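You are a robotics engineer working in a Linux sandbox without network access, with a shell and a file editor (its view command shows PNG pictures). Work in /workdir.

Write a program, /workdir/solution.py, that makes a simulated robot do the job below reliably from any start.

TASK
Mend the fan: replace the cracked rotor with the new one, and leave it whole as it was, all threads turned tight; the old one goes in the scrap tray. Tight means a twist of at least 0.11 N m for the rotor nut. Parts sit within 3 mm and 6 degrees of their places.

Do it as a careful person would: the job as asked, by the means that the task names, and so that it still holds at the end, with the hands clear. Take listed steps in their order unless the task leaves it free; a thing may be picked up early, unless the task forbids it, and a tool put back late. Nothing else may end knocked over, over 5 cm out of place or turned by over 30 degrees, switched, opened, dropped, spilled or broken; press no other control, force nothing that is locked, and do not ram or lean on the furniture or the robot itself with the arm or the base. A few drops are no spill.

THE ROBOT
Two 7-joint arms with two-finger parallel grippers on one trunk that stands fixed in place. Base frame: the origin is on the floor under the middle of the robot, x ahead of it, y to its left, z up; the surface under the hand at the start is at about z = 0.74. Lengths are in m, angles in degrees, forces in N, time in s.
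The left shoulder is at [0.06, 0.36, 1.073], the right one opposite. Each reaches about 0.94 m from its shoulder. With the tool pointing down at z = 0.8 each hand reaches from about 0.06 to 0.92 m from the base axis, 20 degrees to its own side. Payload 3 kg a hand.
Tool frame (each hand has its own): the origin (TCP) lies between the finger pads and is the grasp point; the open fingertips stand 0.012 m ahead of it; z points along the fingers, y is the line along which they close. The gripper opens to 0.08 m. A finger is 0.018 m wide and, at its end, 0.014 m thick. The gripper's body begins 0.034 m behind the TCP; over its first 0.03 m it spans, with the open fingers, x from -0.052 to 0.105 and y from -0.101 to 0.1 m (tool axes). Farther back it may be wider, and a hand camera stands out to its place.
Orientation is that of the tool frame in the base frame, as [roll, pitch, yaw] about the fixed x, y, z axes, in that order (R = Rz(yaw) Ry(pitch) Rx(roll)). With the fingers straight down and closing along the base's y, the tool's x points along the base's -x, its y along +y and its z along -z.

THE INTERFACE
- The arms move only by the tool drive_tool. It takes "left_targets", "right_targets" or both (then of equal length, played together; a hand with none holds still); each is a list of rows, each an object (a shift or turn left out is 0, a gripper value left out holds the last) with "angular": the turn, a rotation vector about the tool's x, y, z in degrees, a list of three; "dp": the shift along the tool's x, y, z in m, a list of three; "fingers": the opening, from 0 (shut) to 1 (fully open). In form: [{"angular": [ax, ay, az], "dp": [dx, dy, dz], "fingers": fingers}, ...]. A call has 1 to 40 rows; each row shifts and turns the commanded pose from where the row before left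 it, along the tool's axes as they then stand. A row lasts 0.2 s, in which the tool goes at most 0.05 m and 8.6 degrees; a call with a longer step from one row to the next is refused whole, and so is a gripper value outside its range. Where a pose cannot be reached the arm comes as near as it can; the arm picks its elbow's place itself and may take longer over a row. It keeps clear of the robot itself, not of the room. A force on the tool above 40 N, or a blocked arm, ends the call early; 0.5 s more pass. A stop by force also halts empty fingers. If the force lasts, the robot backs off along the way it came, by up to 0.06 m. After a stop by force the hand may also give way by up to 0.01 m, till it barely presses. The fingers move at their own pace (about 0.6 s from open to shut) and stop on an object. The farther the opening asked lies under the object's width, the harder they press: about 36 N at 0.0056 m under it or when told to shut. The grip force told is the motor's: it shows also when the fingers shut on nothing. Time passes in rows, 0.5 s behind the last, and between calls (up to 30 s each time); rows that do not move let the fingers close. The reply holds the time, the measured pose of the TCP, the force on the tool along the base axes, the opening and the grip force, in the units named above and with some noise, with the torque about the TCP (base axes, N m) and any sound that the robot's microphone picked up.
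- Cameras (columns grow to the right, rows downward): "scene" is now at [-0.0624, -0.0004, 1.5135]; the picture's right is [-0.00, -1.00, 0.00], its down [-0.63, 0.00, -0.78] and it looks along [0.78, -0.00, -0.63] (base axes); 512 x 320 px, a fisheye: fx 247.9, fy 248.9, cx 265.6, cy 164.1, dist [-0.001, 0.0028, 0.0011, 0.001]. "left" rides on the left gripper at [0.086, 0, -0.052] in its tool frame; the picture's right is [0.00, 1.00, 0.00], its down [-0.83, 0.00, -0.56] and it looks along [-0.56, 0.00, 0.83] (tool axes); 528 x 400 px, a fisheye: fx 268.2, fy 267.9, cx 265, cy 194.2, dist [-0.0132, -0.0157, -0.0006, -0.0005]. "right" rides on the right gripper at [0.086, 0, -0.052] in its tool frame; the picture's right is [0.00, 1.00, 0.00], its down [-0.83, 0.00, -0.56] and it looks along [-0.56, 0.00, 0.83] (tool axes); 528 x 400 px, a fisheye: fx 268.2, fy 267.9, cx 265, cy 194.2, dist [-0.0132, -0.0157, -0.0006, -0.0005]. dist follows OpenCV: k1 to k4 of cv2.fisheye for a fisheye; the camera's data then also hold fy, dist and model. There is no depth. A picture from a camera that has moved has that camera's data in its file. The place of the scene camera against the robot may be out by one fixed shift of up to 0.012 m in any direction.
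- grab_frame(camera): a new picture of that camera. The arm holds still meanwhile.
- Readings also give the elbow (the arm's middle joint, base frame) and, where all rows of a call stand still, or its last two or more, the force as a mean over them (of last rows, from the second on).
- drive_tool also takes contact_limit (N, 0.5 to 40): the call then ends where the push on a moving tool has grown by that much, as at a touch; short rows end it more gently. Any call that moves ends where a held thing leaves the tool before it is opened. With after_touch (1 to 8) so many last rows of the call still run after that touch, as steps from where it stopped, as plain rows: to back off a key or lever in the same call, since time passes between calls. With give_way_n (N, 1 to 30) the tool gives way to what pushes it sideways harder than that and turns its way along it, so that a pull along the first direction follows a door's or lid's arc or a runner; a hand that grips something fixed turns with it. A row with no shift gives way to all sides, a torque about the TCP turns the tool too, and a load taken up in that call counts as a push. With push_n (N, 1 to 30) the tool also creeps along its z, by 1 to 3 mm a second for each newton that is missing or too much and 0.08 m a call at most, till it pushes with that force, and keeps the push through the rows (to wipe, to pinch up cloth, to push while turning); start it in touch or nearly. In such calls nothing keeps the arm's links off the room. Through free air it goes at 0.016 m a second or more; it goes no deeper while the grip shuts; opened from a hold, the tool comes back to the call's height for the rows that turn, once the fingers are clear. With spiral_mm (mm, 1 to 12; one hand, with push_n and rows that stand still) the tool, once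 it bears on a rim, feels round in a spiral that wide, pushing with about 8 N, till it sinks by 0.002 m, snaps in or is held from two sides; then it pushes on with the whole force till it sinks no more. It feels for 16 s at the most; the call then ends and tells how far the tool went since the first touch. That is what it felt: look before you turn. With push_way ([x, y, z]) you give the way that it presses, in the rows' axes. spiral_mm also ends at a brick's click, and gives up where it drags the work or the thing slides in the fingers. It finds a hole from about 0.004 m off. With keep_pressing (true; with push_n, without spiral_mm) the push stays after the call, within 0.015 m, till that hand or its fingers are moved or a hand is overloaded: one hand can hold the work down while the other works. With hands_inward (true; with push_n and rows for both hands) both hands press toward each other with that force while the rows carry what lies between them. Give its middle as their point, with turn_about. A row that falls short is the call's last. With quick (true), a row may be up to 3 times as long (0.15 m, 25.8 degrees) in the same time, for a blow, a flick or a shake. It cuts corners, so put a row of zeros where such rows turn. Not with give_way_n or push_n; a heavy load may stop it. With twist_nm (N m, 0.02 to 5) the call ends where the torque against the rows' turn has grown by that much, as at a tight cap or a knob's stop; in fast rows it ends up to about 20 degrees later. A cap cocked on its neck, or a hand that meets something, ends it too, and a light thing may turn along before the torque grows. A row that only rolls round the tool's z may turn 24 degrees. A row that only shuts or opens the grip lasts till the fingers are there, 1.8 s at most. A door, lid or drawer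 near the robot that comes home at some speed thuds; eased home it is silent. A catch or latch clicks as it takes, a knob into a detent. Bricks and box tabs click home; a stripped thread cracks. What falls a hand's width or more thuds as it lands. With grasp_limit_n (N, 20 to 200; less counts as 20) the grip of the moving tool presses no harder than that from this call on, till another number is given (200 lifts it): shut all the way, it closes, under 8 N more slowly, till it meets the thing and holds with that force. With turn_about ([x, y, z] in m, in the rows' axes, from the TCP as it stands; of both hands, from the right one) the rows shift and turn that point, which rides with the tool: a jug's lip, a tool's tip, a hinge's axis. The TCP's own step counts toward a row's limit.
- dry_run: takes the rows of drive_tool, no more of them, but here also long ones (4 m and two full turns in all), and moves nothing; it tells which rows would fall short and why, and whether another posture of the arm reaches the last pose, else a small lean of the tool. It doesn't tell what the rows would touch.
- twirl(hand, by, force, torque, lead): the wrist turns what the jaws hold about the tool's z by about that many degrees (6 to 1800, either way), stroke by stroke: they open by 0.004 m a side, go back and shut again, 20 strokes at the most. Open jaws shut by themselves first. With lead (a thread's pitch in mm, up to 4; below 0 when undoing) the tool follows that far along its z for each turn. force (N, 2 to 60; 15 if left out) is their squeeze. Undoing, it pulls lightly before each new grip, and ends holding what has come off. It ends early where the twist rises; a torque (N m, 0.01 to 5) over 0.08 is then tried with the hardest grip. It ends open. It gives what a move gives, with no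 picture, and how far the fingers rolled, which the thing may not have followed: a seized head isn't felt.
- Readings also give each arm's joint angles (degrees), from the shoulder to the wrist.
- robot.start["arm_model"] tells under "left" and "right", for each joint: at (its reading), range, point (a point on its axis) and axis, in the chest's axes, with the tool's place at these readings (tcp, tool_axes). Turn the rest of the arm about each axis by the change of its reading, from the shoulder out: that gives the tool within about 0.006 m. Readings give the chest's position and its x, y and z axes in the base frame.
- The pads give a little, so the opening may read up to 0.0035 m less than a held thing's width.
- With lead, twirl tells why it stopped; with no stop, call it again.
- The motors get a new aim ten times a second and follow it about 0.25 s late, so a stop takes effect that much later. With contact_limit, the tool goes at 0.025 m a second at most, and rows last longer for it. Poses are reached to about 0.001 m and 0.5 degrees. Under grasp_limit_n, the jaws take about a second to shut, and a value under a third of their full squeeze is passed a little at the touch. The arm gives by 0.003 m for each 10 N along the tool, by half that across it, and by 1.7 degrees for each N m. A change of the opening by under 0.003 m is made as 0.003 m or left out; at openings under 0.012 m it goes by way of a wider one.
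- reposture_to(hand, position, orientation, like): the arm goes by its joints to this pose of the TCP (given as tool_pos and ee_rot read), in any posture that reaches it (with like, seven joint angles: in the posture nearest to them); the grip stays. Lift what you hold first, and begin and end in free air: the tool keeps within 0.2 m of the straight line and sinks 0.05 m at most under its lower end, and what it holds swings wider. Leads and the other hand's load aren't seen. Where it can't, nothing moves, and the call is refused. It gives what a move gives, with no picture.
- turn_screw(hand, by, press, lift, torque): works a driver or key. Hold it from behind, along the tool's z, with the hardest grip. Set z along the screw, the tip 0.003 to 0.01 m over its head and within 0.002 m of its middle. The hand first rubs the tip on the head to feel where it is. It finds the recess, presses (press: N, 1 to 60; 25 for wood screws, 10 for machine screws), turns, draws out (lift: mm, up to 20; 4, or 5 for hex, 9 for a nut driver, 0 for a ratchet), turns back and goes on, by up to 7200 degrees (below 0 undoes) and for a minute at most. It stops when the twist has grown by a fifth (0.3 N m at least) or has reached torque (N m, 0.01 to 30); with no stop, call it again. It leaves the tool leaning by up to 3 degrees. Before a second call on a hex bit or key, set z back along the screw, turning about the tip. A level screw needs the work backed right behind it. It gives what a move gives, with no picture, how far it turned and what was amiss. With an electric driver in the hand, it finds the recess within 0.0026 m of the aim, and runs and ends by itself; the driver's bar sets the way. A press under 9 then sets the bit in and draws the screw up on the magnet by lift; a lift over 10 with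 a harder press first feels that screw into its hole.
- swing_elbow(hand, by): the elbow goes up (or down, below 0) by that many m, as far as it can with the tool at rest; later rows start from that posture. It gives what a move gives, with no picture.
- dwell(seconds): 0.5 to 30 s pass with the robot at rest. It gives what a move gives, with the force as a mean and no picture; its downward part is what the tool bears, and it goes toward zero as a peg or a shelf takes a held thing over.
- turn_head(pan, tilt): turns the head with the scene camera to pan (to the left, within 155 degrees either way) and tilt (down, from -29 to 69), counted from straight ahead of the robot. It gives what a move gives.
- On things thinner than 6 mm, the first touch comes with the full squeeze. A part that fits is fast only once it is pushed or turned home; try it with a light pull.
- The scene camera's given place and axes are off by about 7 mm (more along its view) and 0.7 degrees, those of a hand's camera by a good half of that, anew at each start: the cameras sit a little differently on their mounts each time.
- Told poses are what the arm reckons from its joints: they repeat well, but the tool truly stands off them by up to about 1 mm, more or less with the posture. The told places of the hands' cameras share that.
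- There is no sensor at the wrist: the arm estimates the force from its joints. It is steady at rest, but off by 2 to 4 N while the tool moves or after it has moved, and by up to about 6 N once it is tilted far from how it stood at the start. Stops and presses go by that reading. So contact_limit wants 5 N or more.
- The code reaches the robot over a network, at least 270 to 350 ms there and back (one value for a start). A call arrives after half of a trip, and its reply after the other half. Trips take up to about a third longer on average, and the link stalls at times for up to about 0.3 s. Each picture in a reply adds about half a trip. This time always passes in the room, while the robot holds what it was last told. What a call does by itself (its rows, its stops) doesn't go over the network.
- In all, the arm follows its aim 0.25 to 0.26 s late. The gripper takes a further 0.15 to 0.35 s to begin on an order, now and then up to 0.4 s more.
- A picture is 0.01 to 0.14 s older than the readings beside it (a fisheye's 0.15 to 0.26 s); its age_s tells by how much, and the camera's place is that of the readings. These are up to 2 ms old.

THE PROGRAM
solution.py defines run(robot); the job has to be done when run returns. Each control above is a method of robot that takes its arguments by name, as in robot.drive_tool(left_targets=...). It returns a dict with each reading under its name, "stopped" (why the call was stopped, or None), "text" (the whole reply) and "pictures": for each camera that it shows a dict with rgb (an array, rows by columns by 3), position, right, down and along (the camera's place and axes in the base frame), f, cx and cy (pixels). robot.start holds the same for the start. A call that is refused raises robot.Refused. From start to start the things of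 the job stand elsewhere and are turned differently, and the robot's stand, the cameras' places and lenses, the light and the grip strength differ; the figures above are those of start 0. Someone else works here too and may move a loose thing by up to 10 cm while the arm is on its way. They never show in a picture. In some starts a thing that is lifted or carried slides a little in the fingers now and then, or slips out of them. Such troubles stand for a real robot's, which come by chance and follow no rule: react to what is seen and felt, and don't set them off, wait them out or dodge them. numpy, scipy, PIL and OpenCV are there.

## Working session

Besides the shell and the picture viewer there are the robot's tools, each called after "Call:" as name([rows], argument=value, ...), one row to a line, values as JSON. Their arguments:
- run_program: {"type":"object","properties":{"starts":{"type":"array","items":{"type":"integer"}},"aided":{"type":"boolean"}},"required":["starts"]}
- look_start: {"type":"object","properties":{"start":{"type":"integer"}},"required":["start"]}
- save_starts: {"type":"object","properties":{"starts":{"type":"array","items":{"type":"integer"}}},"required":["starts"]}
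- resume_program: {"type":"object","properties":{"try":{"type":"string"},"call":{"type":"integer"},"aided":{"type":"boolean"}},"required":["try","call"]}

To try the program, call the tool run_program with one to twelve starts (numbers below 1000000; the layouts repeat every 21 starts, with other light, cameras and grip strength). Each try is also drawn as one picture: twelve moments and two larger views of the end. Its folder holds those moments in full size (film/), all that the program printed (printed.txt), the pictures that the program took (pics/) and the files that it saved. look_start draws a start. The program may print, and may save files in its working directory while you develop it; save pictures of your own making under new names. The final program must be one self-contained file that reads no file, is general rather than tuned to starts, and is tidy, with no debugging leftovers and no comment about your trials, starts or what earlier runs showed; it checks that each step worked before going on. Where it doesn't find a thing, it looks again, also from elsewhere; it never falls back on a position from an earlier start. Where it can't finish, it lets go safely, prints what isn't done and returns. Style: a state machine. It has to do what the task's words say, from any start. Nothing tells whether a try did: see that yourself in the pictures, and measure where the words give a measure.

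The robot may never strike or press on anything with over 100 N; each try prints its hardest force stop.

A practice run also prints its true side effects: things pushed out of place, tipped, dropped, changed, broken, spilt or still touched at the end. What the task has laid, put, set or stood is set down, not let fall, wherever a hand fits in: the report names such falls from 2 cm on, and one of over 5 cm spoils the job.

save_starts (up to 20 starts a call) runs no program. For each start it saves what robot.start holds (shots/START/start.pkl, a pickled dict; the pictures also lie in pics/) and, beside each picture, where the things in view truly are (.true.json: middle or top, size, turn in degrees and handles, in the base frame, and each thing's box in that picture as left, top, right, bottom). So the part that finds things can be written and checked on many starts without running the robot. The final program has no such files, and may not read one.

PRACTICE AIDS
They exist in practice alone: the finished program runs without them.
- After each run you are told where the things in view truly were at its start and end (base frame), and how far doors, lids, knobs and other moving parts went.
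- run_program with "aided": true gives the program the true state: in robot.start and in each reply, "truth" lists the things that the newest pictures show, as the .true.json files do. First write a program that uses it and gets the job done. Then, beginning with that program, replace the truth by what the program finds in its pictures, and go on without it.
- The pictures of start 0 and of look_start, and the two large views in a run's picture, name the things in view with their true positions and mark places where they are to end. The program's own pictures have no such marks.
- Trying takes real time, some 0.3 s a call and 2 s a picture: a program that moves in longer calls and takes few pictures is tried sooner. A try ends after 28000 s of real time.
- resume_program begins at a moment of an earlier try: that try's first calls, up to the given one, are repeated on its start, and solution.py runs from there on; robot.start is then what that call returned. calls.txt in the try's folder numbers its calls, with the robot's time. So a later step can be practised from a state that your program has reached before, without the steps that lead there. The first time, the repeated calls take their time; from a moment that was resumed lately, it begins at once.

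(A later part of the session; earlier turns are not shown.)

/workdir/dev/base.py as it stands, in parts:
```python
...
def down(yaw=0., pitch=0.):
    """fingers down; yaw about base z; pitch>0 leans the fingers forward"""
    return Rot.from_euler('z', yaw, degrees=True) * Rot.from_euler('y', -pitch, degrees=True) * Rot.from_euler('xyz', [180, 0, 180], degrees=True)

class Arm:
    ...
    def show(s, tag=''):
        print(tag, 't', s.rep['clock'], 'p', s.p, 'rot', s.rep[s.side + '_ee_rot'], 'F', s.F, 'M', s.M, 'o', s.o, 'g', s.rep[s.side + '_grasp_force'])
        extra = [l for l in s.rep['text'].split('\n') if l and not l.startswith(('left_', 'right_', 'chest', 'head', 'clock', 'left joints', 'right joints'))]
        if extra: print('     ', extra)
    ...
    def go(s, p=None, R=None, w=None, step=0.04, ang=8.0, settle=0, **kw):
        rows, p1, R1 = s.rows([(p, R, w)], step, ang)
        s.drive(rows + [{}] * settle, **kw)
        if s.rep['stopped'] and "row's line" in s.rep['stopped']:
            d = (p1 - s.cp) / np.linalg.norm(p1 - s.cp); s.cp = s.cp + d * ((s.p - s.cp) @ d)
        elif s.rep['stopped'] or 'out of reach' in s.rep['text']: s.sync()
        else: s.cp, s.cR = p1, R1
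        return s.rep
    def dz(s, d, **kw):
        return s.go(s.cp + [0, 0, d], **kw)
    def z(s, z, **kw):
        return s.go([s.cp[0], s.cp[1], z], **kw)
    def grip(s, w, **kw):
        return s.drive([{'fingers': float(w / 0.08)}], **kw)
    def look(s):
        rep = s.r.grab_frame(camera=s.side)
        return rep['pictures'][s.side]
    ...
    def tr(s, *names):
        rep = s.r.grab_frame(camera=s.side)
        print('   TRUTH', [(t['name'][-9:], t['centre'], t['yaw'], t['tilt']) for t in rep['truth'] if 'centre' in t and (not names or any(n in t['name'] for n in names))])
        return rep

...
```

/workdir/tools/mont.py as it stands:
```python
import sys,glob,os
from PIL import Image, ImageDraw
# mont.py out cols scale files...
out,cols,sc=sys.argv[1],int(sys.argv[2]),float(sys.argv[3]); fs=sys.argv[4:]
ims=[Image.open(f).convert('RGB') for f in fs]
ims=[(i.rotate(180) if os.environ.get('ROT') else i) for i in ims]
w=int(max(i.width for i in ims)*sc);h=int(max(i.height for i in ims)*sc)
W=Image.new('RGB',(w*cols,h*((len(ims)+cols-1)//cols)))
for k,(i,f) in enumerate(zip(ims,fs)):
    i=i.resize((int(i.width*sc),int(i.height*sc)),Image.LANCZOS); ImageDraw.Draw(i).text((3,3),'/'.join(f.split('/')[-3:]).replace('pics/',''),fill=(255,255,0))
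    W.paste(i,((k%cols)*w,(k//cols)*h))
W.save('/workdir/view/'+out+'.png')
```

Call:
run_program(starts=[0], aided=true)

```text
start 0: the program ran to its end; ended at 38 s after 28 calls; force stops 0; side effects: fn clip0 is still touched; picture: runs/005_start0/film.png
truly, at the start (base frame, m): new rotor middle [0.751, -0.03, 0.754], turned 89.0 degrees; front fan guard middle [0.699, 0.15, 0.901], turned -90.0 degrees; rotor nut middle [0.71, 0.15, 0.891], turned -90.0 degrees; guard clip middle [0.611, 0.15, 0.89], turned -90.0 degrees; guard clip middle [0.76, 0.064, 0.89], turned -90.0 degrees; guard clip middle [0.76, 0.236, 0.89], turned -90.0 degrees; cracked rotor middle [0.71, 0.143, 0.866], turned -90.0 degrees; scrap tray top [0.805, -0.25, 0.744], turned -90.0 degrees; scrap tray middle [0.805, -0.25, 0.752], turned -90.0 degrees; little desk fan middle [0.699, 0.15, 0.816], turned -90.0 degrees
truly, at the end (base frame, m): new rotor middle [0.751, -0.03, 0.754], turned 89.0 degrees; front fan guard middle [0.689, 0.15, 0.901], turned -90.0 degrees; rotor nut middle [0.7, 0.149, 0.891], turned -90.0 degrees; guard clip middle [0.581, 0.179, 0.904], turned -97.0 degrees; guard clip middle [0.749, 0.063, 0.89], turned -90.0 degrees; guard clip middle [0.75, 0.234, 0.89], turned -90.0 degrees; cracked rotor middle [0.7, 0.142, 0.866], turned -92.0 degrees; scrap tray top [0.805, -0.25, 0.744], turned -90.0 degrees; little desk fan middle [0.69, 0.149, 0.816], turned -90.0 degrees; scrap tray middle [0.805, -0.25, 0.752], turned -90.0 degrees
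.6
   TRUTH [('uard clip', [0.612, 0.15, 0.891], -90.0, 0), ('uard clip', [0.76, 0.236, 0.89], -90.0, 0), (' desk fan', [0.7, 0.15, 0.816], -90.0, 0)]
pull 0.8995 t 15.3 p [0.6115 0.1501 0.8978] rot [180.0, -0.1, -179.9] F [  2.9  -0.5 -10.2] M [-0.18 -0.14 -0.1 ] o 0.0151 g 36.2
pull 0.9005 t 16.8 p [0.6118 0.15   0.8989] rot [180.0, -0.1, -179.9] F [  2.2  -0.1 -10.4] M [-0.19 -0.22 -0.1 ] o 0.0151 g 36.2
pull 0.9015 t 18.3 p [0.6116 0.1502 0.8996] rot [-180.0, -0.2, -179.9] F [  2.2   0.1 -10.3] M [-0.21 -0.2  -0.09] o 0.0151 g 35.9
   TRUTH [('uard clip', [0.612, 0.15, 0.894], -92.0, 1), ('uard clip', [0.76, 0.236, 0.89], -90.0, 1), (' desk fan', [0.698, 0.15, 0.817], -90.0, 1)]
pull 0.9025 t 20.3 p [0.6115 0.1497 0.9003] rot [-180.0, -0.2, -179.9] F [  1.1  -0.7 -11.2] M [-0.19 -0.33  0.01] o 0.0151 g 35.6
pull 0.9035 t 21.9 p [0.6115 0.1497 0.9014] rot [-180.0, -0.2, -179.8] F [  2.2  -0.1 -10.8] M [-0.09 -0.2  -0.07] o 0.0151 g 36.3
pull 0.9045 t 23.4 p [0.6119 0.15   0.9019] rot [-180.0, -0.2, -179.9] F [  1.3  -0.7 -11.3] M [-0.02 -0.24 -0.03] o 0.0151 g 35.5
   TRUTH [('uard clip', [0.612, 0.15, 0.896], -92.0, 2), ('uard clip', [0.761, 0.236, 0.89], -90.0, 2), (' desk fan', [0.698, 0.15, 0.818], -90.0, 2)]
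pull 0.9055 t 25.4 p [0.6118 0.1496 0.903 ] rot [-180.0, -0.2, -179.9] F [  1.3   0.  -10.4] M [ 0.01 -0.31 -0.02] o 0.0151 g 35.9
pull 0.9065 t 26.9 p [0.6119 0.1501 0.9042] rot [179.9, -0.3, -179.9] F [  3.3  -0.6 -12.6] M [ 0.01 -0.16  0.12] o 0.0151 g 36.4
pull 0.9075 t 28.4 p [0.6119 0.1501 0.9043] rot [-180.0, -0.2, -179.9] F [  2.8  -0.6 -11.9] M [ 0.   -0.15  0.15] o 0.0151 g 35.6
   TRUTH [('uard clip', [0.613, 0.15, 0.898], -93.0, 3), ('uard clip', [0.761, 0.236, 0.89], -90.0, 3), (' desk fan', [0.697, 0.15, 0.819], -90.0, 3)]
 t 31.4 p [0.6105 0.1494 0.9387] rot [-180.0, -0.2, -179.9] F [-2.9 -0.1 -6.9] M [ 0.12 -0.11 -0.06] o 0.0151 g 36.1
   TRUTH [('uard clip', [0.611, 0.149, 0.932], -96.0, 17), ('uard clip', [0.752, 0.061, 0.889], -91.0, 17), ('uard clip', [0.755, 0.232, 0.889], -91.0, 17), (' desk fan', [0.675, 0.148, 0.836], -91.0, 17)]
   TRUTH [('uard clip', [0.641, 0.149, 0.946], -97.0, 21), ('uard clip', [0.749, 0.063, 0.89], -90.0, 0), ('uard clip', [0.75, 0.234, 0.89], -90.0, 0), (' desk fan', [0.69, 0.149, 0.816], -90.0, 0)]
   TRUTH [('uard clip', [0.581, 0.179, 0.904], -97.0, 21), ('uard clip', [0.749, 0.063, 0.89], -90.0, 0), ('uard clip', [0.75, 0.234, 0.89], -90.0, 0), (' desk fan', [0.69, 0.149, 0.816], -90.0, 0)]
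```

```bash
cd /workdir; d=$(ls -d runs/* | tail -1); cat $d/printed.txt; ls $d/pics/*left.png
```

```text
 t 2.9 p [0.6115 0.1497 0.9302] rot [180.0, 0.0, -179.9] F [-0.5  1.5 -2.7] M [-0.14 -0.08 -0.04] o 0.0324 g 0.1
 t 5.1 p [0.6108 0.1496 0.896 ] rot [180.0, 0.0, -179.9] F [-2.6  0.2 -0.6] M [-0.2  -0.44 -0.06] o 0.0324 g 0.0
   TRUTH [('uard clip', [0.611, 0.15, 0.89], -90.0, 0), ('uard clip', [0.76, 0.236, 0.89], -90.0, 0), (' desk fan', [0.699, 0.15, 0.816], -90.0, 0)]
grip t 7.3 p [0.6107 0.1496 0.8961] rot [180.0, 0.0, -179.9] F [-3.4  0.4 -0.3] M [-0.21 -0.43 -0.06] o 0.0151 g 36.4
   TRUTH [('uard clip', [0.611, 0.15, 0.89], -90.0, 0), ('uard clip', [0.759, 0.236, 0.89], -90.0, 0), (' desk fan', [0.699, 0.15, 0.816], -90.0, 0)]
pull 0.8965 t 10.2 p [0.6107 0.1497 0.8961] rot [180.0, 0.0, -179.9] F [-2.1 -0.4 -2.6] M [-0.2  -0.43 -0.06] o 0.0151 g 35.7
pull 0.8975 t 11.7 p [0.6114 0.15   0.8966] rot [180.0, -0.1, -179.9] F [ 1.  -0.9 -4.7] M [-0.12 -0.31 -0.09] o 0.0151 g 35.9
pull 0.8985 t 13.2 p [0.6118 0.15   0.8971] rot [180.0, -0.1, -179.9] F [ 1.4 -0.9 -6.3] M [-0.11 -0.19 -0.11] o 0.0151 g 35.6
   TRUTH [('uard clip', [0.612, 0.15, 0.891], -90.0, 0), ('uard clip', [0.76, 0.236, 0.89], -90.0, 0), (' desk fan', [0.7, 0.15, 0.816], -90.0, 0)]
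pull 0.8995 t 15.3 p [0.6115 0.1501 0.8978] rot [180.0, -0.1, -179.9] F [  2.9  -0.5 -10.2] M [-0.18 -0.14 -0.1 ] o 0.0151 g 36.2
pull 0.9005 t 16.8 p [0.6118 0.15   0.8989] rot [180.0, -0.1, -179.9] F [  2.2  -0.1 -10.4] M [-0.19 -0.22 -0.1 ] o 0.0151 g 36.2
pull 0.9015 t 18.3 p [0.6116 0.1502 0.8996] rot [-180.0, -0.2, -179.9] F [  2.2   0.1 -10.3] M [-0.21 -0.2  -0.09] o 0.0151 g 35.9
   TRUTH [('uard clip', [0.612, 0.15, 0.894], -92.0, 1), ('uard clip', [0.76, 0.236, 0.89], -90.0, 1), (' desk fan', [0.698, 0.15, 0.817], -90.0, 1)]
pull 0.9025 t 20.3 p [0.6115 0.1497 0.9003] rot [-180.0, -0.2, -179.9] F [  1.1  -0.7 -11.2] M [-0.19 -0.33  0.01] o 0.0151 g 35.6
pull 0.9035 t 21.9 p [0.6115 0.1497 0.9014] rot [-180.0, -0.2, -179.8] F [  2.2  -0.1 -10.8] M [-0.09 -0.2  -0.07] o 0.0151 g 36.3
pull 0.9045 t 23.4 p [0.6119 0.15   0.9019] rot [-180.0, -0.2, -179.9] F [  1.3  -0.7 -11.3] M [-0.02 -0.24 -0.03] o 0.0151 g 35.5
   TRUTH [('uard clip', [0.612, 0.15, 0.896], -92.0, 2), ('uard clip', [0.761, 0.236, 0.89], -90.0, 2), (' desk fan', [0.698, 0.15, 0.818], -90.0, 2)]
pull 0.9055 t 25.4 p [0.6118 0.1496 0.903 ] rot [-180.0, -0.2, -179.9] F [  1.3   0.  -10.4] M [ 0.01 -0.31 -0.02] o 0.0151 g 35.9
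pull 0.9065 t 26.9 p [0.6119 0.1501 0.9042] rot [179.9, -0.3, -179.9] F [  3.3  -0.6 -12.6] M [ 0.01 -0.16  0.12] o 0.0151 g 36.4
pull 0.9075 t 28.4 p [0.6119 0.1501 0.9043] rot [-180.0, -0.2, -179.9] F [  2.8  -0.6 -11.9] M [ 0.   -0.15  0.15] o 0.0151 g 35.6
   TRUTH [('uard clip', [0.613, 0.15, 0.898], -93.0, 3), ('uard clip', [0.761, 0.236, 0.89], -90.0, 3), (' desk fan', [0.697, 0.15, 0.819], -90.0, 3)]
 t 31.4 p [0.6105 0.1494 0.9387] rot [-180.0, -0.2, -179.9] F [-2.9 -0.1 -6.9] M [ 0.12 -0.11 -0.06] o 0.0151 g 36.1
   TRUTH [('uard clip', [0.611, 0.149, 0.932], -96.0, 17), ('uard clip', [0.752, 0.061, 0.889], -91.0, 17), ('uard clip', [0.755, 0.232, 0.889], -91.0, 17), (' desk fan', [0.675, 0.148, 0.836], -91.0, 17)]
   TRUTH [('uard clip', [0.641, 0.149, 0.946], -97.0, 21), ('uard clip', [0.749, 0.063, 0.89], -90.0, 0), ('uard clip', [0.75, 0.234, 0.89], -90.0, 0), (' desk fan', [0.69, 0.149, 0.816], -90.0, 0)]
   TRUTH [('uard clip', [0.581, 0.179, 0.904], -97.0, 21), ('uard clip', [0.749, 0.063, 0.89], -90.0, 0), ('uard clip', [0.75, 0.234, 0.89], -90.0, 0), (' desk fan', [0.69, 0.149, 0.816], -90.0, 0)]
runs/005_start0/pics/000_left.png
runs/005_start0/pics/004_left.png
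runs/005_start0/pics/006_left.png
runs/005_start0/pics/011_left.png
runs/005_start0/pics/016_left.png
runs/005_start0/pics/021_left.png
runs/005_start0/pics/026_left.png
runs/005_start0/pics/029_left.png
runs/005_start0/pics/031_left.png
runs/005_start0/pics/035_left.png
```

```bash
cd /workdir/runs/005_start0/pics; ROT=1 python3 /workdir/tools/mont.py a 2 1.5 006_left.png 029_left.png 031_left.png 035_left.png
```

```text
(no output)
```

View /workdir/view/a.png

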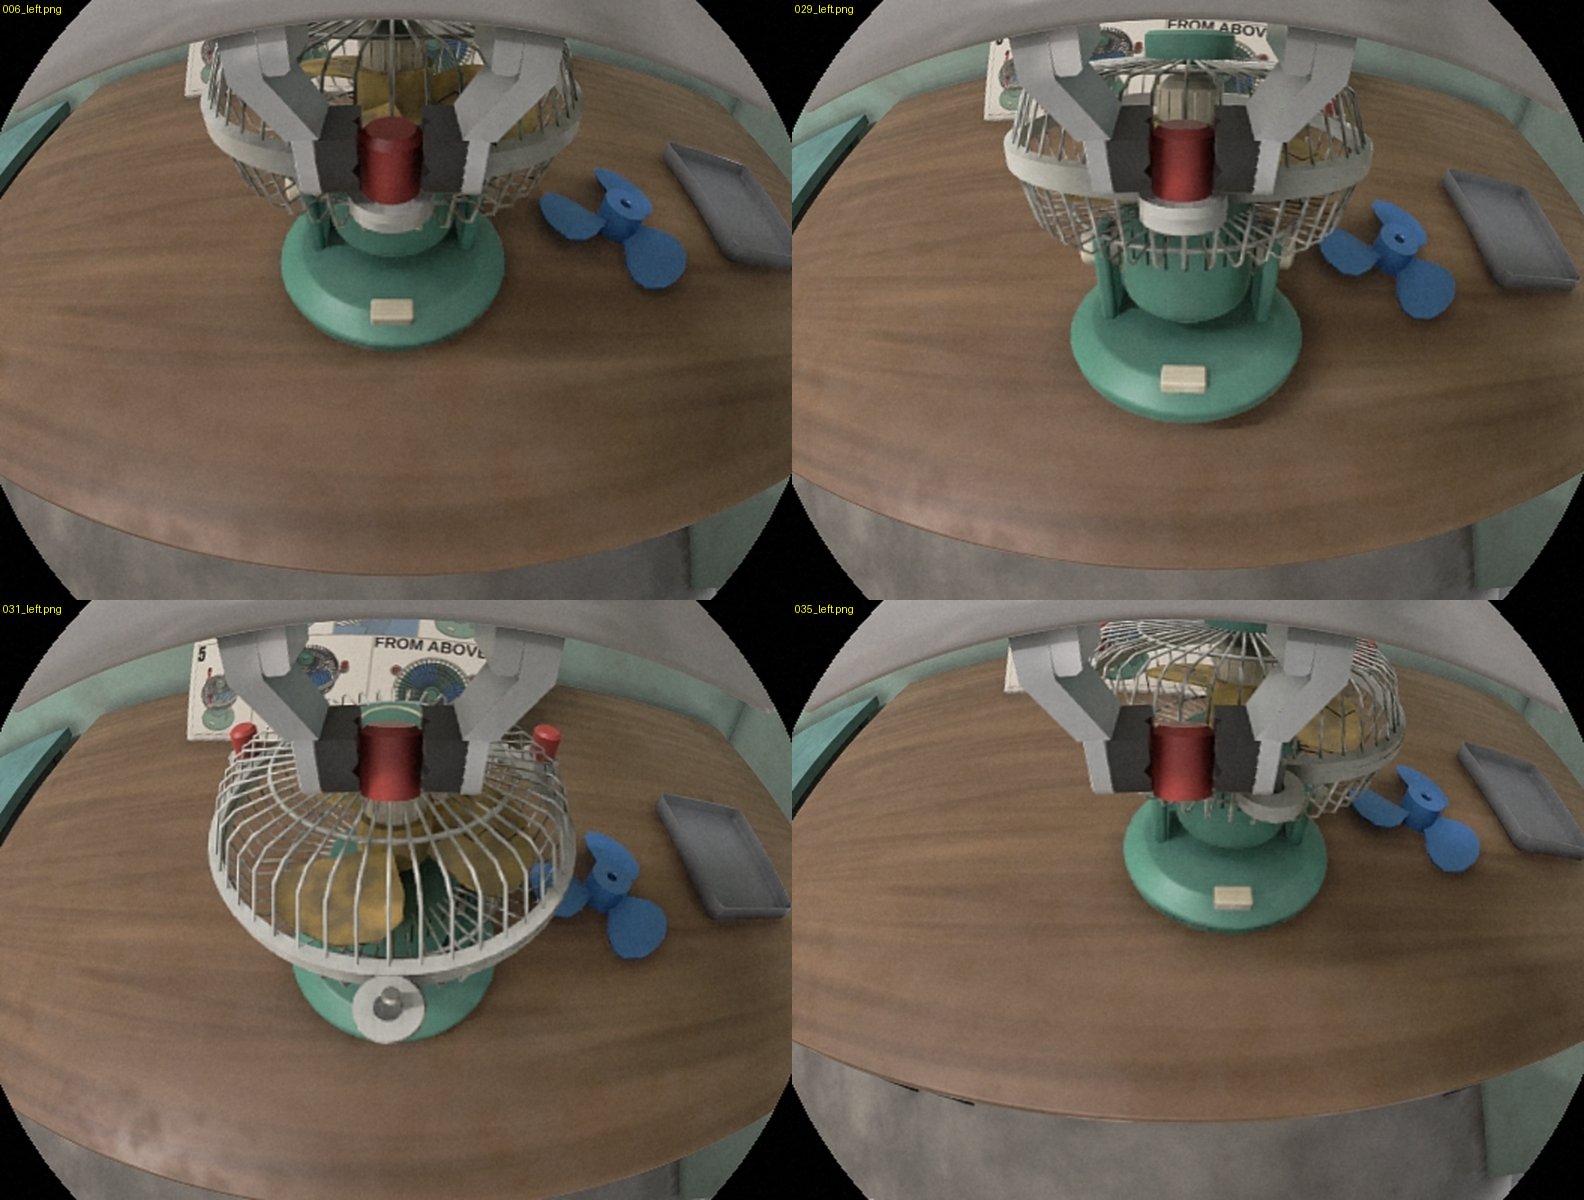

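```bash
cd /workdir; cat > dev/e4.py <<'E'
def aim(az, el, roll):
    """fingers point toward azimuth az, el degrees below the level; roll 0: camera below/behind"""
    return down(az, 90 - el) * Rot.from_euler('z', roll, degrees=True)
def dry(A, p, R):
    rows, _, _ = A.rows([(p, R)], 0.1, 20)
    r = A.r.dry_run(**{A.side + '_targets': rows})
    print('DRY', np.round(p, 3), {k: v for k, v in r.items() if k not in ('truth',)})
def run(robot):
    L = Arm(robot, 'left'); Rt = Arm(robot, 'right')
    Rt.go([0.76, -0.03, 0.90], down()); Rt.look()
    Rt.go([0.76, -0.03, 0.82], down(90)); Rt.show(); Rt.look()
    Rt.go([0.76, -0.03, 0.79], down(90)); Rt.show(); Rt.look()
    Rt.go([0.66, -0.10, 1.0], down(90)); Rt.show(); print(Rt.q)
    L.go([0.611, 0.15, 0.93], down(), w=0.032, settle=3); L.show()
    L.z(0.8955, step=0.01, settle=2); L.show()
    for roll in (90, -90):
        print(aim(90, 55, roll).as_matrix().round(2))
        dry(Rt, [0.73, -0.03, 0.98], aim(90, 55, roll))
    Rh = aim(90, 55, -90)
    Rt.go([0.73, -0.03, 0.98], Rh, w=0.0); Rt.show(); print(Rt.q)
    for x in (0.75, 0.73, 0.71, 0.70, 0.69, 0.68, 0.67, 0.66):
        dry(Rt, [x, 0.10, 0.93], Rh)
    robot.grab_frame(camera='scene')
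E
cat dev/base.py dev/e4.py > solution.py
```

```text
(no output)
```

Call:
run_program(starts=[0], aided=true)

```text
start 0: the program ran to its end; ended at 25 s after 21 calls; force stops 0; side effects: none; picture: runs/006_start0/film.png
truly, at the start (base frame, m): new rotor middle [0.751, -0.03, 0.754], turned 89.0 degrees; front fan guard middle [0.699, 0.15, 0.901], turned -90.0 degrees; rotor nut middle [0.71, 0.15, 0.891], turned -90.0 degrees; guard clip middle [0.611, 0.15, 0.89], turned -90.0 degrees; guard clip middle [0.76, 0.064, 0.89], turned -90.0 degrees; guard clip middle [0.76, 0.236, 0.89], turned -90.0 degrees; cracked rotor middle [0.71, 0.143, 0.866], turned -90.0 degrees; scrap tray top [0.805, -0.25, 0.744], turned -90.0 degrees; scrap tray middle [0.805, -0.25, 0.752], turned -90.0 degrees; little desk fan middle [0.699, 0.15, 0.816], turned -90.0 degrees
truly, at the end (base frame, m): new rotor middle [0.751, -0.03, 0.754], turned 89.0 degrees; front fan guard middle [0.699, 0.15, 0.901], turned -90.0 degrees; rotor nut middle [0.71, 0.15, 0.891], turned -90.0 degrees; guard clip middle [0.611, 0.15, 0.89], turned -90.0 degrees; guard clip middle [0.76, 0.064, 0.89], turned -90.0 degrees; guard clip middle [0.76, 0.236, 0.89], turned -90.0 degrees; cracked rotor middle [0.71, 0.143, 0.866], turned -90.0 degrees; scrap tray top [0.805, -0.25, 0.744], turned -90.0 degrees; little desk fan middle [0.699, 0.15, 0.816], turned -90.0 degrees; scrap tray middle [0.805, -0.25, 0.752], turned -90.0 degrees; fan leaflet middle [1.07, 0.217, 0.873], turned -103.0 degrees
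] F [-1.5  0.7 -1.4] M [ 0.05 -0.15 -0.06] o 0.0324 g 0.0
 t 16.2 p [0.6112 0.1496 0.8955] rot [180.0, -0.1, -179.9] F [-0.1 -0.7  1. ] M [ 0.18 -0.13 -0.01] o 0.0324 g 0.0
[[-1.    0.    0.  ]
 [ 0.    0.82  0.57]
 [ 0.    0.57 -0.82]]
DRY [ 0.73 -0.03  0.98] {'stopped': None, 'text': 'every row is in reach', 'every row is in reach': '', 'pictures': {}}
[[ 1.   -0.   -0.  ]
 [-0.   -0.82  0.57]
 [-0.   -0.57 -0.82]]
DRY [ 0.73 -0.03  0.98] {'stopped': None, 'text': 'every row is in reach', 'every row is in reach': '', 'pictures': {}}
 t 20.4 p [ 0.7308 -0.0298  0.9799] rot [-144.9, 0.1, 0.0] F [-1.6 -1.5  0.2] M [ 0.17 -0.1  -0.13] o 0.0 g 27.5
[-19.1, 48.9, 52.6, 88.0, -5.0, 45.0, -159.3]
DRY [0.75 0.1  0.93] {'stopped': None, 'text': 'every row is in reach', 'every row is in reach': '', 'pictures': {}}
DRY [0.73 0.1  0.93] {'stopped': None, 'text': 'every row is in reach', 'every row is in reach': '', 'pictures': {}}
DRY [0.71 0.1  0.93] {'stopped': None, 'text': 'every row is in reach', 'every row is in reach': '', 'pictures': {}}
DRY [0.7  0.1  0.93] {'stopped': None, 'text': 'every row is in reach', 'every row is in reach': '', 'pictures': {}}
DRY [0.69 0.1  0.93] {'stopped': None, 'text': 'every row is in reach', 'every row is in reach': '', 'pictures': {}}
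DRY [0.68 0.1  0.93] {'stopped': None, 'text': 'every row is in reach', 'every row is in reach': '', 'pictures': {}}
DRY [0.67 0.1  0.93] {'stopped': None, 'text': 'right hand would fall short: row 2 (row 2: the arm would meet the other arm; short by 0.009 m and 0.0 degrees; no clear posture reaches the last pose from here; it does with the tool turned by [15.0, 0.0, 0.0] degrees about the base axes)', 'right hand would fall short': 'row 2 (row 2: the arm would meet the other arm; short by 0.009 m and 0.0 degrees; no clear posture reaches the last pose from here; it does with the tool turned by [15.0, 0.0, 0.0] degrees about the base axes)', 'pictures': {}}
DRY [0.66 0.1  0.93] {'stopped': None, 'text': 'right hand would fall short: row 2 (row 2: the arm would meet the other arm; short by 0.021 m and 0.0 degrees; no clear posture reaches the last pose from here; it does with the tool turned by [15.0, 0.0, 0.0] degrees about the base axes)', 'right hand would fall short': 'row 2 (row 2: the arm would meet the other arm; short by 0.021 m and 0.0 degrees; no clear posture reaches the last pose from here; it does with the tool turned by [15.0, 0.0, 0.0] degrees about the base axes)', 'pictures': {}}
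```

```bash
cd /workdir; d=$(ls -d runs/* | tail -1); head -c 4000 $d/printed.txt; ls $d/pics/*.png
```

```text
 t 6.3 p [ 0.7605 -0.0295  0.8199] rot [180.0, -0.1, -90.0] F [-0.6  0.3 -0.7] M [-0.11 -0.1   0.17] o 0.0799 g 0.0
 t 8.0 p [ 0.7615 -0.0295  0.7905] rot [-180.0, -0.1, -90.2] F [-0.4  1.2 -0.3] M [-0.19 -0.12 -0.16] o 0.0799 g 0.0
 t 11.1 p [ 0.6602 -0.1001  0.999 ] rot [-180.0, -0.1, -90.2] F [-1.4  1.3 -2.3] M [-0.19 -0.17  0.14] o 0.0799 g 0.1
[2.9, 23.7, 23.5, 99.1, -10.9, 59.4, -59.6]
 t 14.2 p [0.611  0.1492 0.9301] rot [180.0, 0.0, -179.9] F [-1.5  0.7 -1.4] M [ 0.05 -0.15 -0.06] o 0.0324 g 0.0
 t 16.2 p [0.6112 0.1496 0.8955] rot [180.0, -0.1, -179.9] F [-0.1 -0.7  1. ] M [ 0.18 -0.13 -0.01] o 0.0324 g 0.0
[[-1.    0.    0.  ]
 [ 0.    0.82  0.57]
 [ 0.    0.57 -0.82]]
DRY [ 0.73 -0.03  0.98] {'stopped': None, 'text': 'every row is in reach', 'every row is in reach': '', 'pictures': {}}
[[ 1.   -0.   -0.  ]
 [-0.   -0.82  0.57]
 [-0.   -0.57 -0.82]]
DRY [ 0.73 -0.03  0.98] {'stopped': None, 'text': 'every row is in reach', 'every row is in reach': '', 'pictures': {}}
 t 20.4 p [ 0.7308 -0.0298  0.9799] rot [-144.9, 0.1, 0.0] F [-1.6 -1.5  0.2] M [ 0.17 -0.1  -0.13] o 0.0 g 27.5
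[-19.1, 48.9, 52.6, 88.0, -5.0, 45.0, -159.3]
DRY [0.75 0.1  0.93] {'stopped': None, 'text': 'every row is in reach', 'every row is in reach': '', 'pictures': {}}
DRY [0.73 0.1  0.93] {'stopped': None, 'text': 'every row is in reach', 'every row is in reach': '', 'pictures': {}}
DRY [0.71 0.1  0.93] {'stopped': None, 'text': 'every row is in reach', 'every row is in reach': '', 'pictures': {}}
DRY [0.7  0.1  0.93] {'stopped': None, 'text': 'every row is in reach', 'every row is in reach': '', 'pictures': {}}
DRY [0.69 0.1  0.93] {'stopped': None, 'text': 'every row is in reach', 'every row is in reach': '', 'pictures': {}}
DRY [0.68 0.1  0.93] {'stopped': None, 'text': 'every row is in reach', 'every row is in reach': '', 'pictures': {}}
DRY [0.67 0.1  0.93] {'stopped': None, 'text': 'right hand would fall short: row 2 (row 2: the arm would meet the other arm; short by 0.009 m and 0.0 degrees; no clear posture reaches the last pose from here; it does with the tool turned by [15.0, 0.0, 0.0] degrees about the base axes)', 'right hand would fall short': 'row 2 (row 2: the arm would meet the other arm; short by 0.009 m and 0.0 degrees; no clear posture reaches the last pose from here; it does with the tool turned by [15.0, 0.0, 0.0] degrees about the base axes)', 'pictures': {}}
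DRY [0.66 0.1  0.93] {'stopped': None, 'text': 'right hand would fall short: row 2 (row 2: the arm would meet the other arm; short by 0.021 m and 0.0 degrees; no clear posture reaches the last pose from here; it does with the tool turned by [15.0, 0.0, 0.0] degrees about the base axes)', 'right hand would fall short': 'row 2 (row 2: the arm would meet the other arm; short by 0.021 m and 0.0 degrees; no clear posture reaches the last pose from here; it does with the tool turned by [15.0, 0.0, 0.0] degrees about the base axes)', 'pictures': {}}
runs/006_start0/pics/000_left.png
runs/006_start0/pics/000_right.png
runs/006_start0/pics/000_scene.png
runs/006_start0/pics/002_right.png
runs/006_start0/pics/005_right.png
runs/006_start0/pics/007_right.png
runs/006_start0/pics/024_scene.png
```

```bash
cd /workdir/runs/006_start0/pics; python3 -c "
from PIL import Image
a=Image.open('024_scene.png').crop((140,60,396,240)).rotate(180).resize((528,371),Image.LANCZOS); a.save('/tmp/s.png')
a=Image.open('007_right.png').crop((200,200,332,300)).resize((528,400),Image.LANCZOS); a.save('/tmp/z.png')
"; ROT=1 python3 /workdir/tools/mont.py a 2 1.4 005_right.png 007_right.png /tmp/z.png /tmp/s.png
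```

```text
(no output)
```

View /workdir/view/a.png

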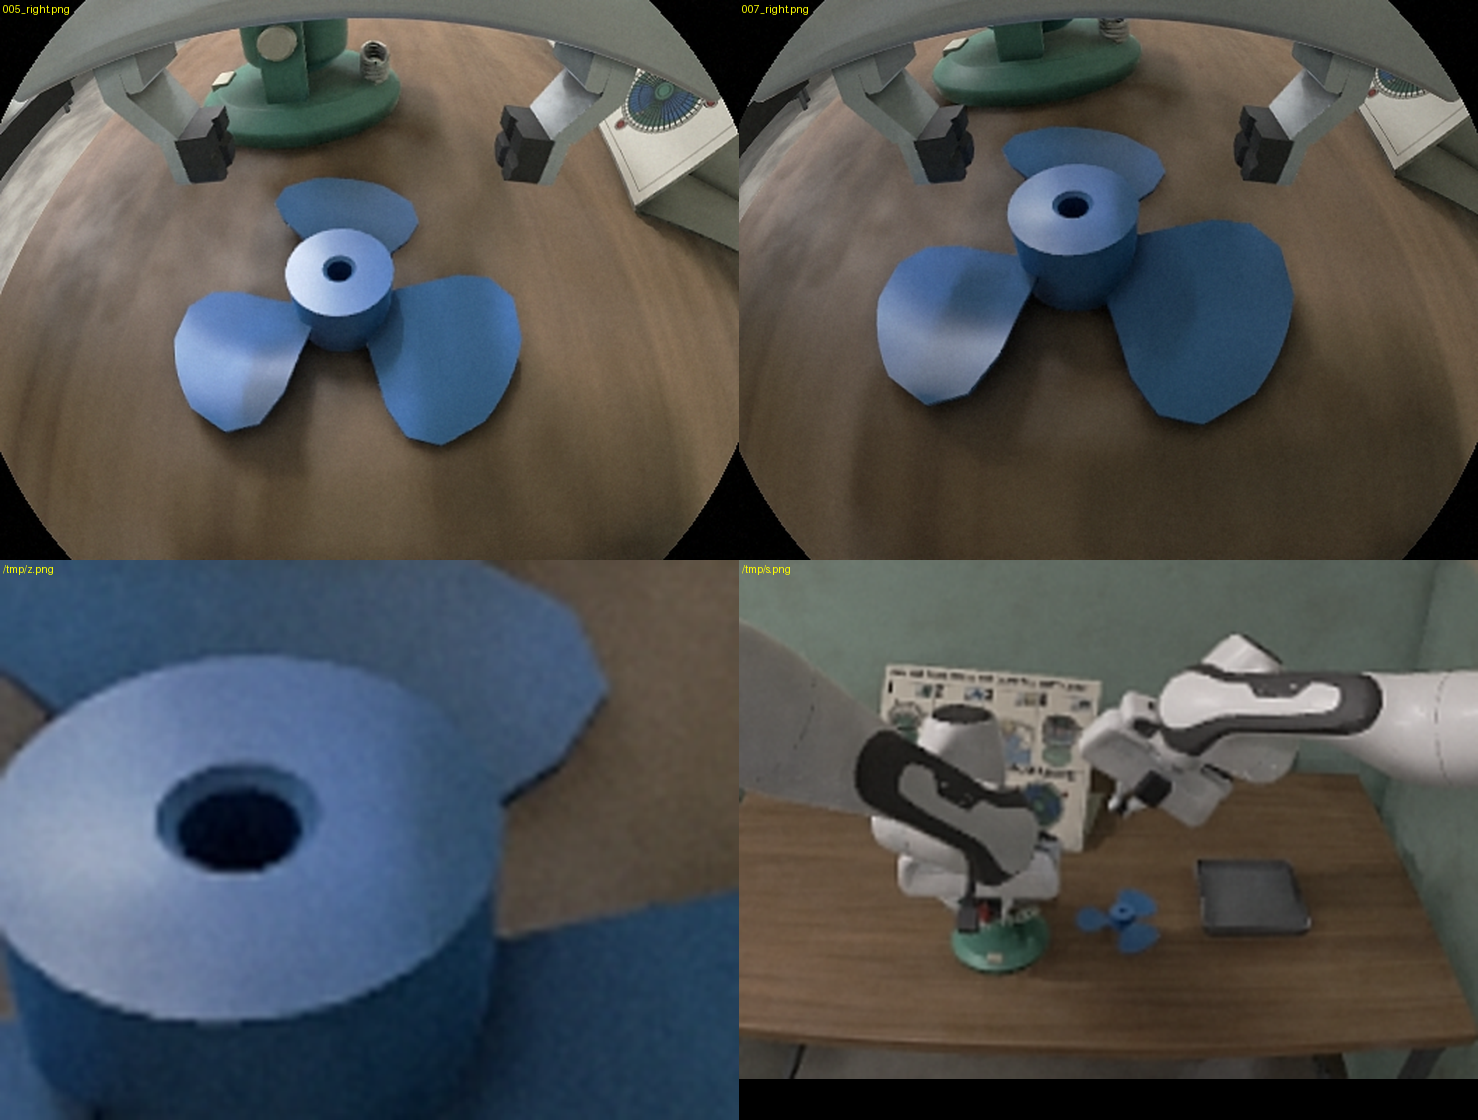

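```bash
cd /workdir; cat >> dev/base.py <<'E'

def aim(az, el, roll):
    return down(az, 90 - el) * Rot.from_euler('z', roll, degrees=True)
def dry(A, p, R):
    rows, _, _ = A.rows([(p, R)], 0.1, 20)
    r = A.r.dry_run(**{A.side + '_targets': rows})
    print('DRY', np.round(p, 3), r['text'])
def pol(r, a): return np.array([r * math.cos(math.radians(a)), r * math.sin(math.radians(a)), 0])
E
cat > dev/e5.py <<'E'
def run(robot):
    L = Arm(robot, 'left'); Rt = Arm(robot, 'right')
    C = np.array([0.71, 0.15, 0.])
    def hold(R):
        tip = C + [0, 0, 0.924 + 0.008]
        p = tip - R.apply([0, 0, 0.012])
        Rt.go(p + [0, 0, 0.03], R, w=0.0); Rt.show('over'); print(Rt.q)
        Rt.dz(-0.022, step=0.01)
        Rt.dz(-0.02, step=0.001, contact_limit=7); Rt.show('touch')
        Rt.dz(-0.004, step=0.001, settle=3); Rt.show('press')
    def pull(th, yaw, put):
        p = C + pol(0.099, th)
        L.go(p + [0, 0, 0.96], down(yaw), w=0.032); L.show(); print(L.q)
        L.z(0.8955, step=0.01, settle=2); L.show()
        L.grip(0); L.show('grip'); L.tr('clip', 'desk')
        for i in range(8):
            L.dz(0.001, settle=2); L.show('pull %.4f' % L.cp[2]); print('      R', L.rep['right_force'], L.rep['right_tool_pos'])
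        L.tr('clip', 'desk')
        L.dz(0.06, step=0.01); L.show(); L.tr('clip', 'desk')
        if th == -60:
            Rt.dz(0.05); Rt.go([0.55, -0.2, 1.05]); L.z(1.0); L.go([put[0], put[1], 1.0], down(0))
        L.go([put[0], put[1], 0.96], down(0)); L.z(0.765)
        L.dz(-0.02, step=0.001, contact_limit=6); L.show('set'); L.grip(0.032); L.dz(0.04); L.tr('clip'); L.z(0.96)
    Rt.go([0.70, -0.03, 1.02], down(90), w=0.0)
    hold(aim(90, 55, -90))
    pull(180, 0, (0.58, 0.33))
    Rt.dz(0.04); Rt.go(None, aim(50, 55, 0)); 
    hold(aim(30, 55, 90))
    pull(60, -120, (0.64, 0.36))
    Rt.dz(0.04); Rt.go([0.55, -0.05, 1.0])
    L.go([0.76, 0.3, 1.0], down(50)); L.go([0.76, 0.064, 1.0], down(108)); L.show(); print(L.q)
    hold(aim(30, 55, 90))
    pull(-60, 108, (0.70, 0.38))
E
cat dev/base.py dev/e5.py > solution.py
```

```text
(no output)
```

Call:
run_program(starts=[0], aided=true)

```text
start 0: the program ran to its end; ended at 172 s after 89 calls; force stops 1, the hardest at 42 N; side effects: none; picture: runs/007_start0/film.png
truly, at the start (base frame, m): new rotor middle [0.751, -0.03, 0.754], turned 89.0 degrees; front fan guard middle [0.699, 0.15, 0.901], turned -90.0 degrees; rotor nut middle [0.71, 0.15, 0.891], turned -90.0 degrees; guard clip middle [0.611, 0.15, 0.89], turned -90.0 degrees; guard clip middle [0.76, 0.064, 0.89], turned -90.0 degrees; guard clip middle [0.76, 0.236, 0.89], turned -90.0 degrees; cracked rotor middle [0.71, 0.143, 0.866], turned -90.0 degrees; scrap tray top [0.805, -0.25, 0.744], turned -90.0 degrees; scrap tray middle [0.805, -0.25, 0.752], turned -90.0 degrees; little desk fan middle [0.699, 0.15, 0.816], turned -90.0 degrees
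truly, at the end (base frame, m): new rotor middle [0.751, -0.03, 0.754], turned 89.0 degrees; front fan guard middle [0.7, 0.151, 0.901], turned -91.0 degrees; rotor nut middle [0.711, 0.151, 0.891], turned -91.0 degrees; guard clip middle [0.612, 0.153, 0.89], turned -91.0 degrees; guard clip middle [0.759, 0.065, 0.89], turned -91.0 degrees; guard clip middle [0.64, 0.359, 0.749], turned 29.0 degrees; cracked rotor middle [0.711, 0.143, 0.866], turned -91.0 degrees; scrap tray top [0.805, -0.25, 0.744], turned -90.0 degrees; little desk fan middle [0.7, 0.151, 0.816], turned -91.0 degrees; scrap tray middle [0.805, -0.25, 0.752], turned -90.0 degrees; fan leaflet middle [1.07, 0.217, 0.873], turned -103.0 degrees
 rot [-180.0, 0.0, -72.0] F [-1.4  1.4  0. ] M [-0.09 -0.26 -0.01] o 0.0 g 27.9
      ['stops so far: 1, the hardest at 42 N']
      R [-1.2, -1.1, -0.4] [0.6119, 0.0297, 0.9588]
pull 0.9402 t 139.3 p [0.7634 0.0667 0.9398] rot [-180.0, 0.0, -72.0] F [-1.2  1.2 -1.9] M [-0.03 -0.27 -0.04] o 0.0 g 28.8
      ['stops so far: 1, the hardest at 42 N']
      R [-1.1, -1.1, -0.3] [0.6119, 0.0297, 0.9588]
pull 0.9412 t 140.9 p [0.7636 0.0668 0.941 ] rot [-180.0, 0.0, -72.0] F [-0.2  0.3 -2.1] M [ 0.06 -0.16 -0.09] o 0.0 g 27.5
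      ['stops so far: 1, the hardest at 42 N']
      R [-1.3, -1.1, -0.3] [0.6119, 0.0297, 0.9588]
pull 0.9422 t 142.4 p [0.7637 0.0667 0.9418] rot [-180.0, 0.0, -72.0] F [-1.5  0.6 -1.2] M [-0.04 -0.28 -0.13] o 0.0 g 27.8
      ['stops so far: 1, the hardest at 42 N']
      R [-1.2, -1.0, -0.3] [0.6119, 0.0297, 0.9588]
pull 0.9432 t 143.9 p [0.7634 0.0665 0.9427] rot [-180.0, 0.0, -72.0] F [ 0.2  0.5 -0.7] M [-0.04 -0.08 -0.21] o 0.0 g 27.6
      ['stops so far: 1, the hardest at 42 N']
      R [-1.2, -1.1, -0.5] [0.6119, 0.0297, 0.9588]
pull 0.9442 t 145.4 p [0.7637 0.0668 0.9439] rot [-180.0, 0.0, -72.0] F [-0.4  0.5 -0.5] M [-0.01 -0.09 -0.13] o 0.0 g 27.7
      ['stops so far: 1, the hardest at 42 N']
      R [-1.3, -1.4, -0.1] [0.6119, 0.0297, 0.9588]
pull 0.9452 t 146.9 p [0.7636 0.0663 0.9454] rot [-180.0, 0.0, -72.0] F [-0.1  1.9 -1.7] M [-0.18  0.08 -0.11] o 0.0 g 28.1
      ['stops so far: 1, the hardest at 42 N']
      R [-1.1, -1.0, -0.3] [0.6119, 0.0297, 0.9588]
   TRUTH [('uard clip', [0.612, 0.153, 0.89], -91.0, 0), ('uard clip', [0.759, 0.065, 0.89], -91.0, 0), ('uard clip', [0.64, 0.359, 0.749], 29.0, 0), (' desk fan', [0.7, 0.151, 0.816], -91.0, 0)]
 t 149.8 p [0.7642 0.0667 1.0046] rot [-179.8, 0.0, -72.1] F [ 3.3  1.7 -4.2] M [-0.1  -0.25 -0.21] o 0.0 g 27.8
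      ['stops so far: 1, the hardest at 42 N']
   TRUTH [('uard clip', [0.612, 0.153, 0.89], -91.0, 0), ('uard clip', [0.759, 0.065, 0.89], -91.0, 0), ('uard clip', [0.64, 0.359, 0.749], 29.0, 0), (' desk fan', [0.7, 0.151, 0.816], -91.0, 0)]
set t 166.3 p [0.6995 0.3804 0.7527] rot [-179.9, 0.0, 179.9] F [-1.5  0.2  0.3] M [-0.03 -0.24  0.03] o 0.0 g 28.0
      ['stops so far: 1, the hardest at 42 N', "stopped in row 16 (left hand): the force on the tool changed by as much as was asked; the commanded pose now lies on the row's line, as far along as the tool got"]
   TRUTH [('uard clip', [0.612, 0.153, 0.89], -91.0, 0), ('uard clip', [0.64, 0.359, 0.749], 29.0, 0)]
```

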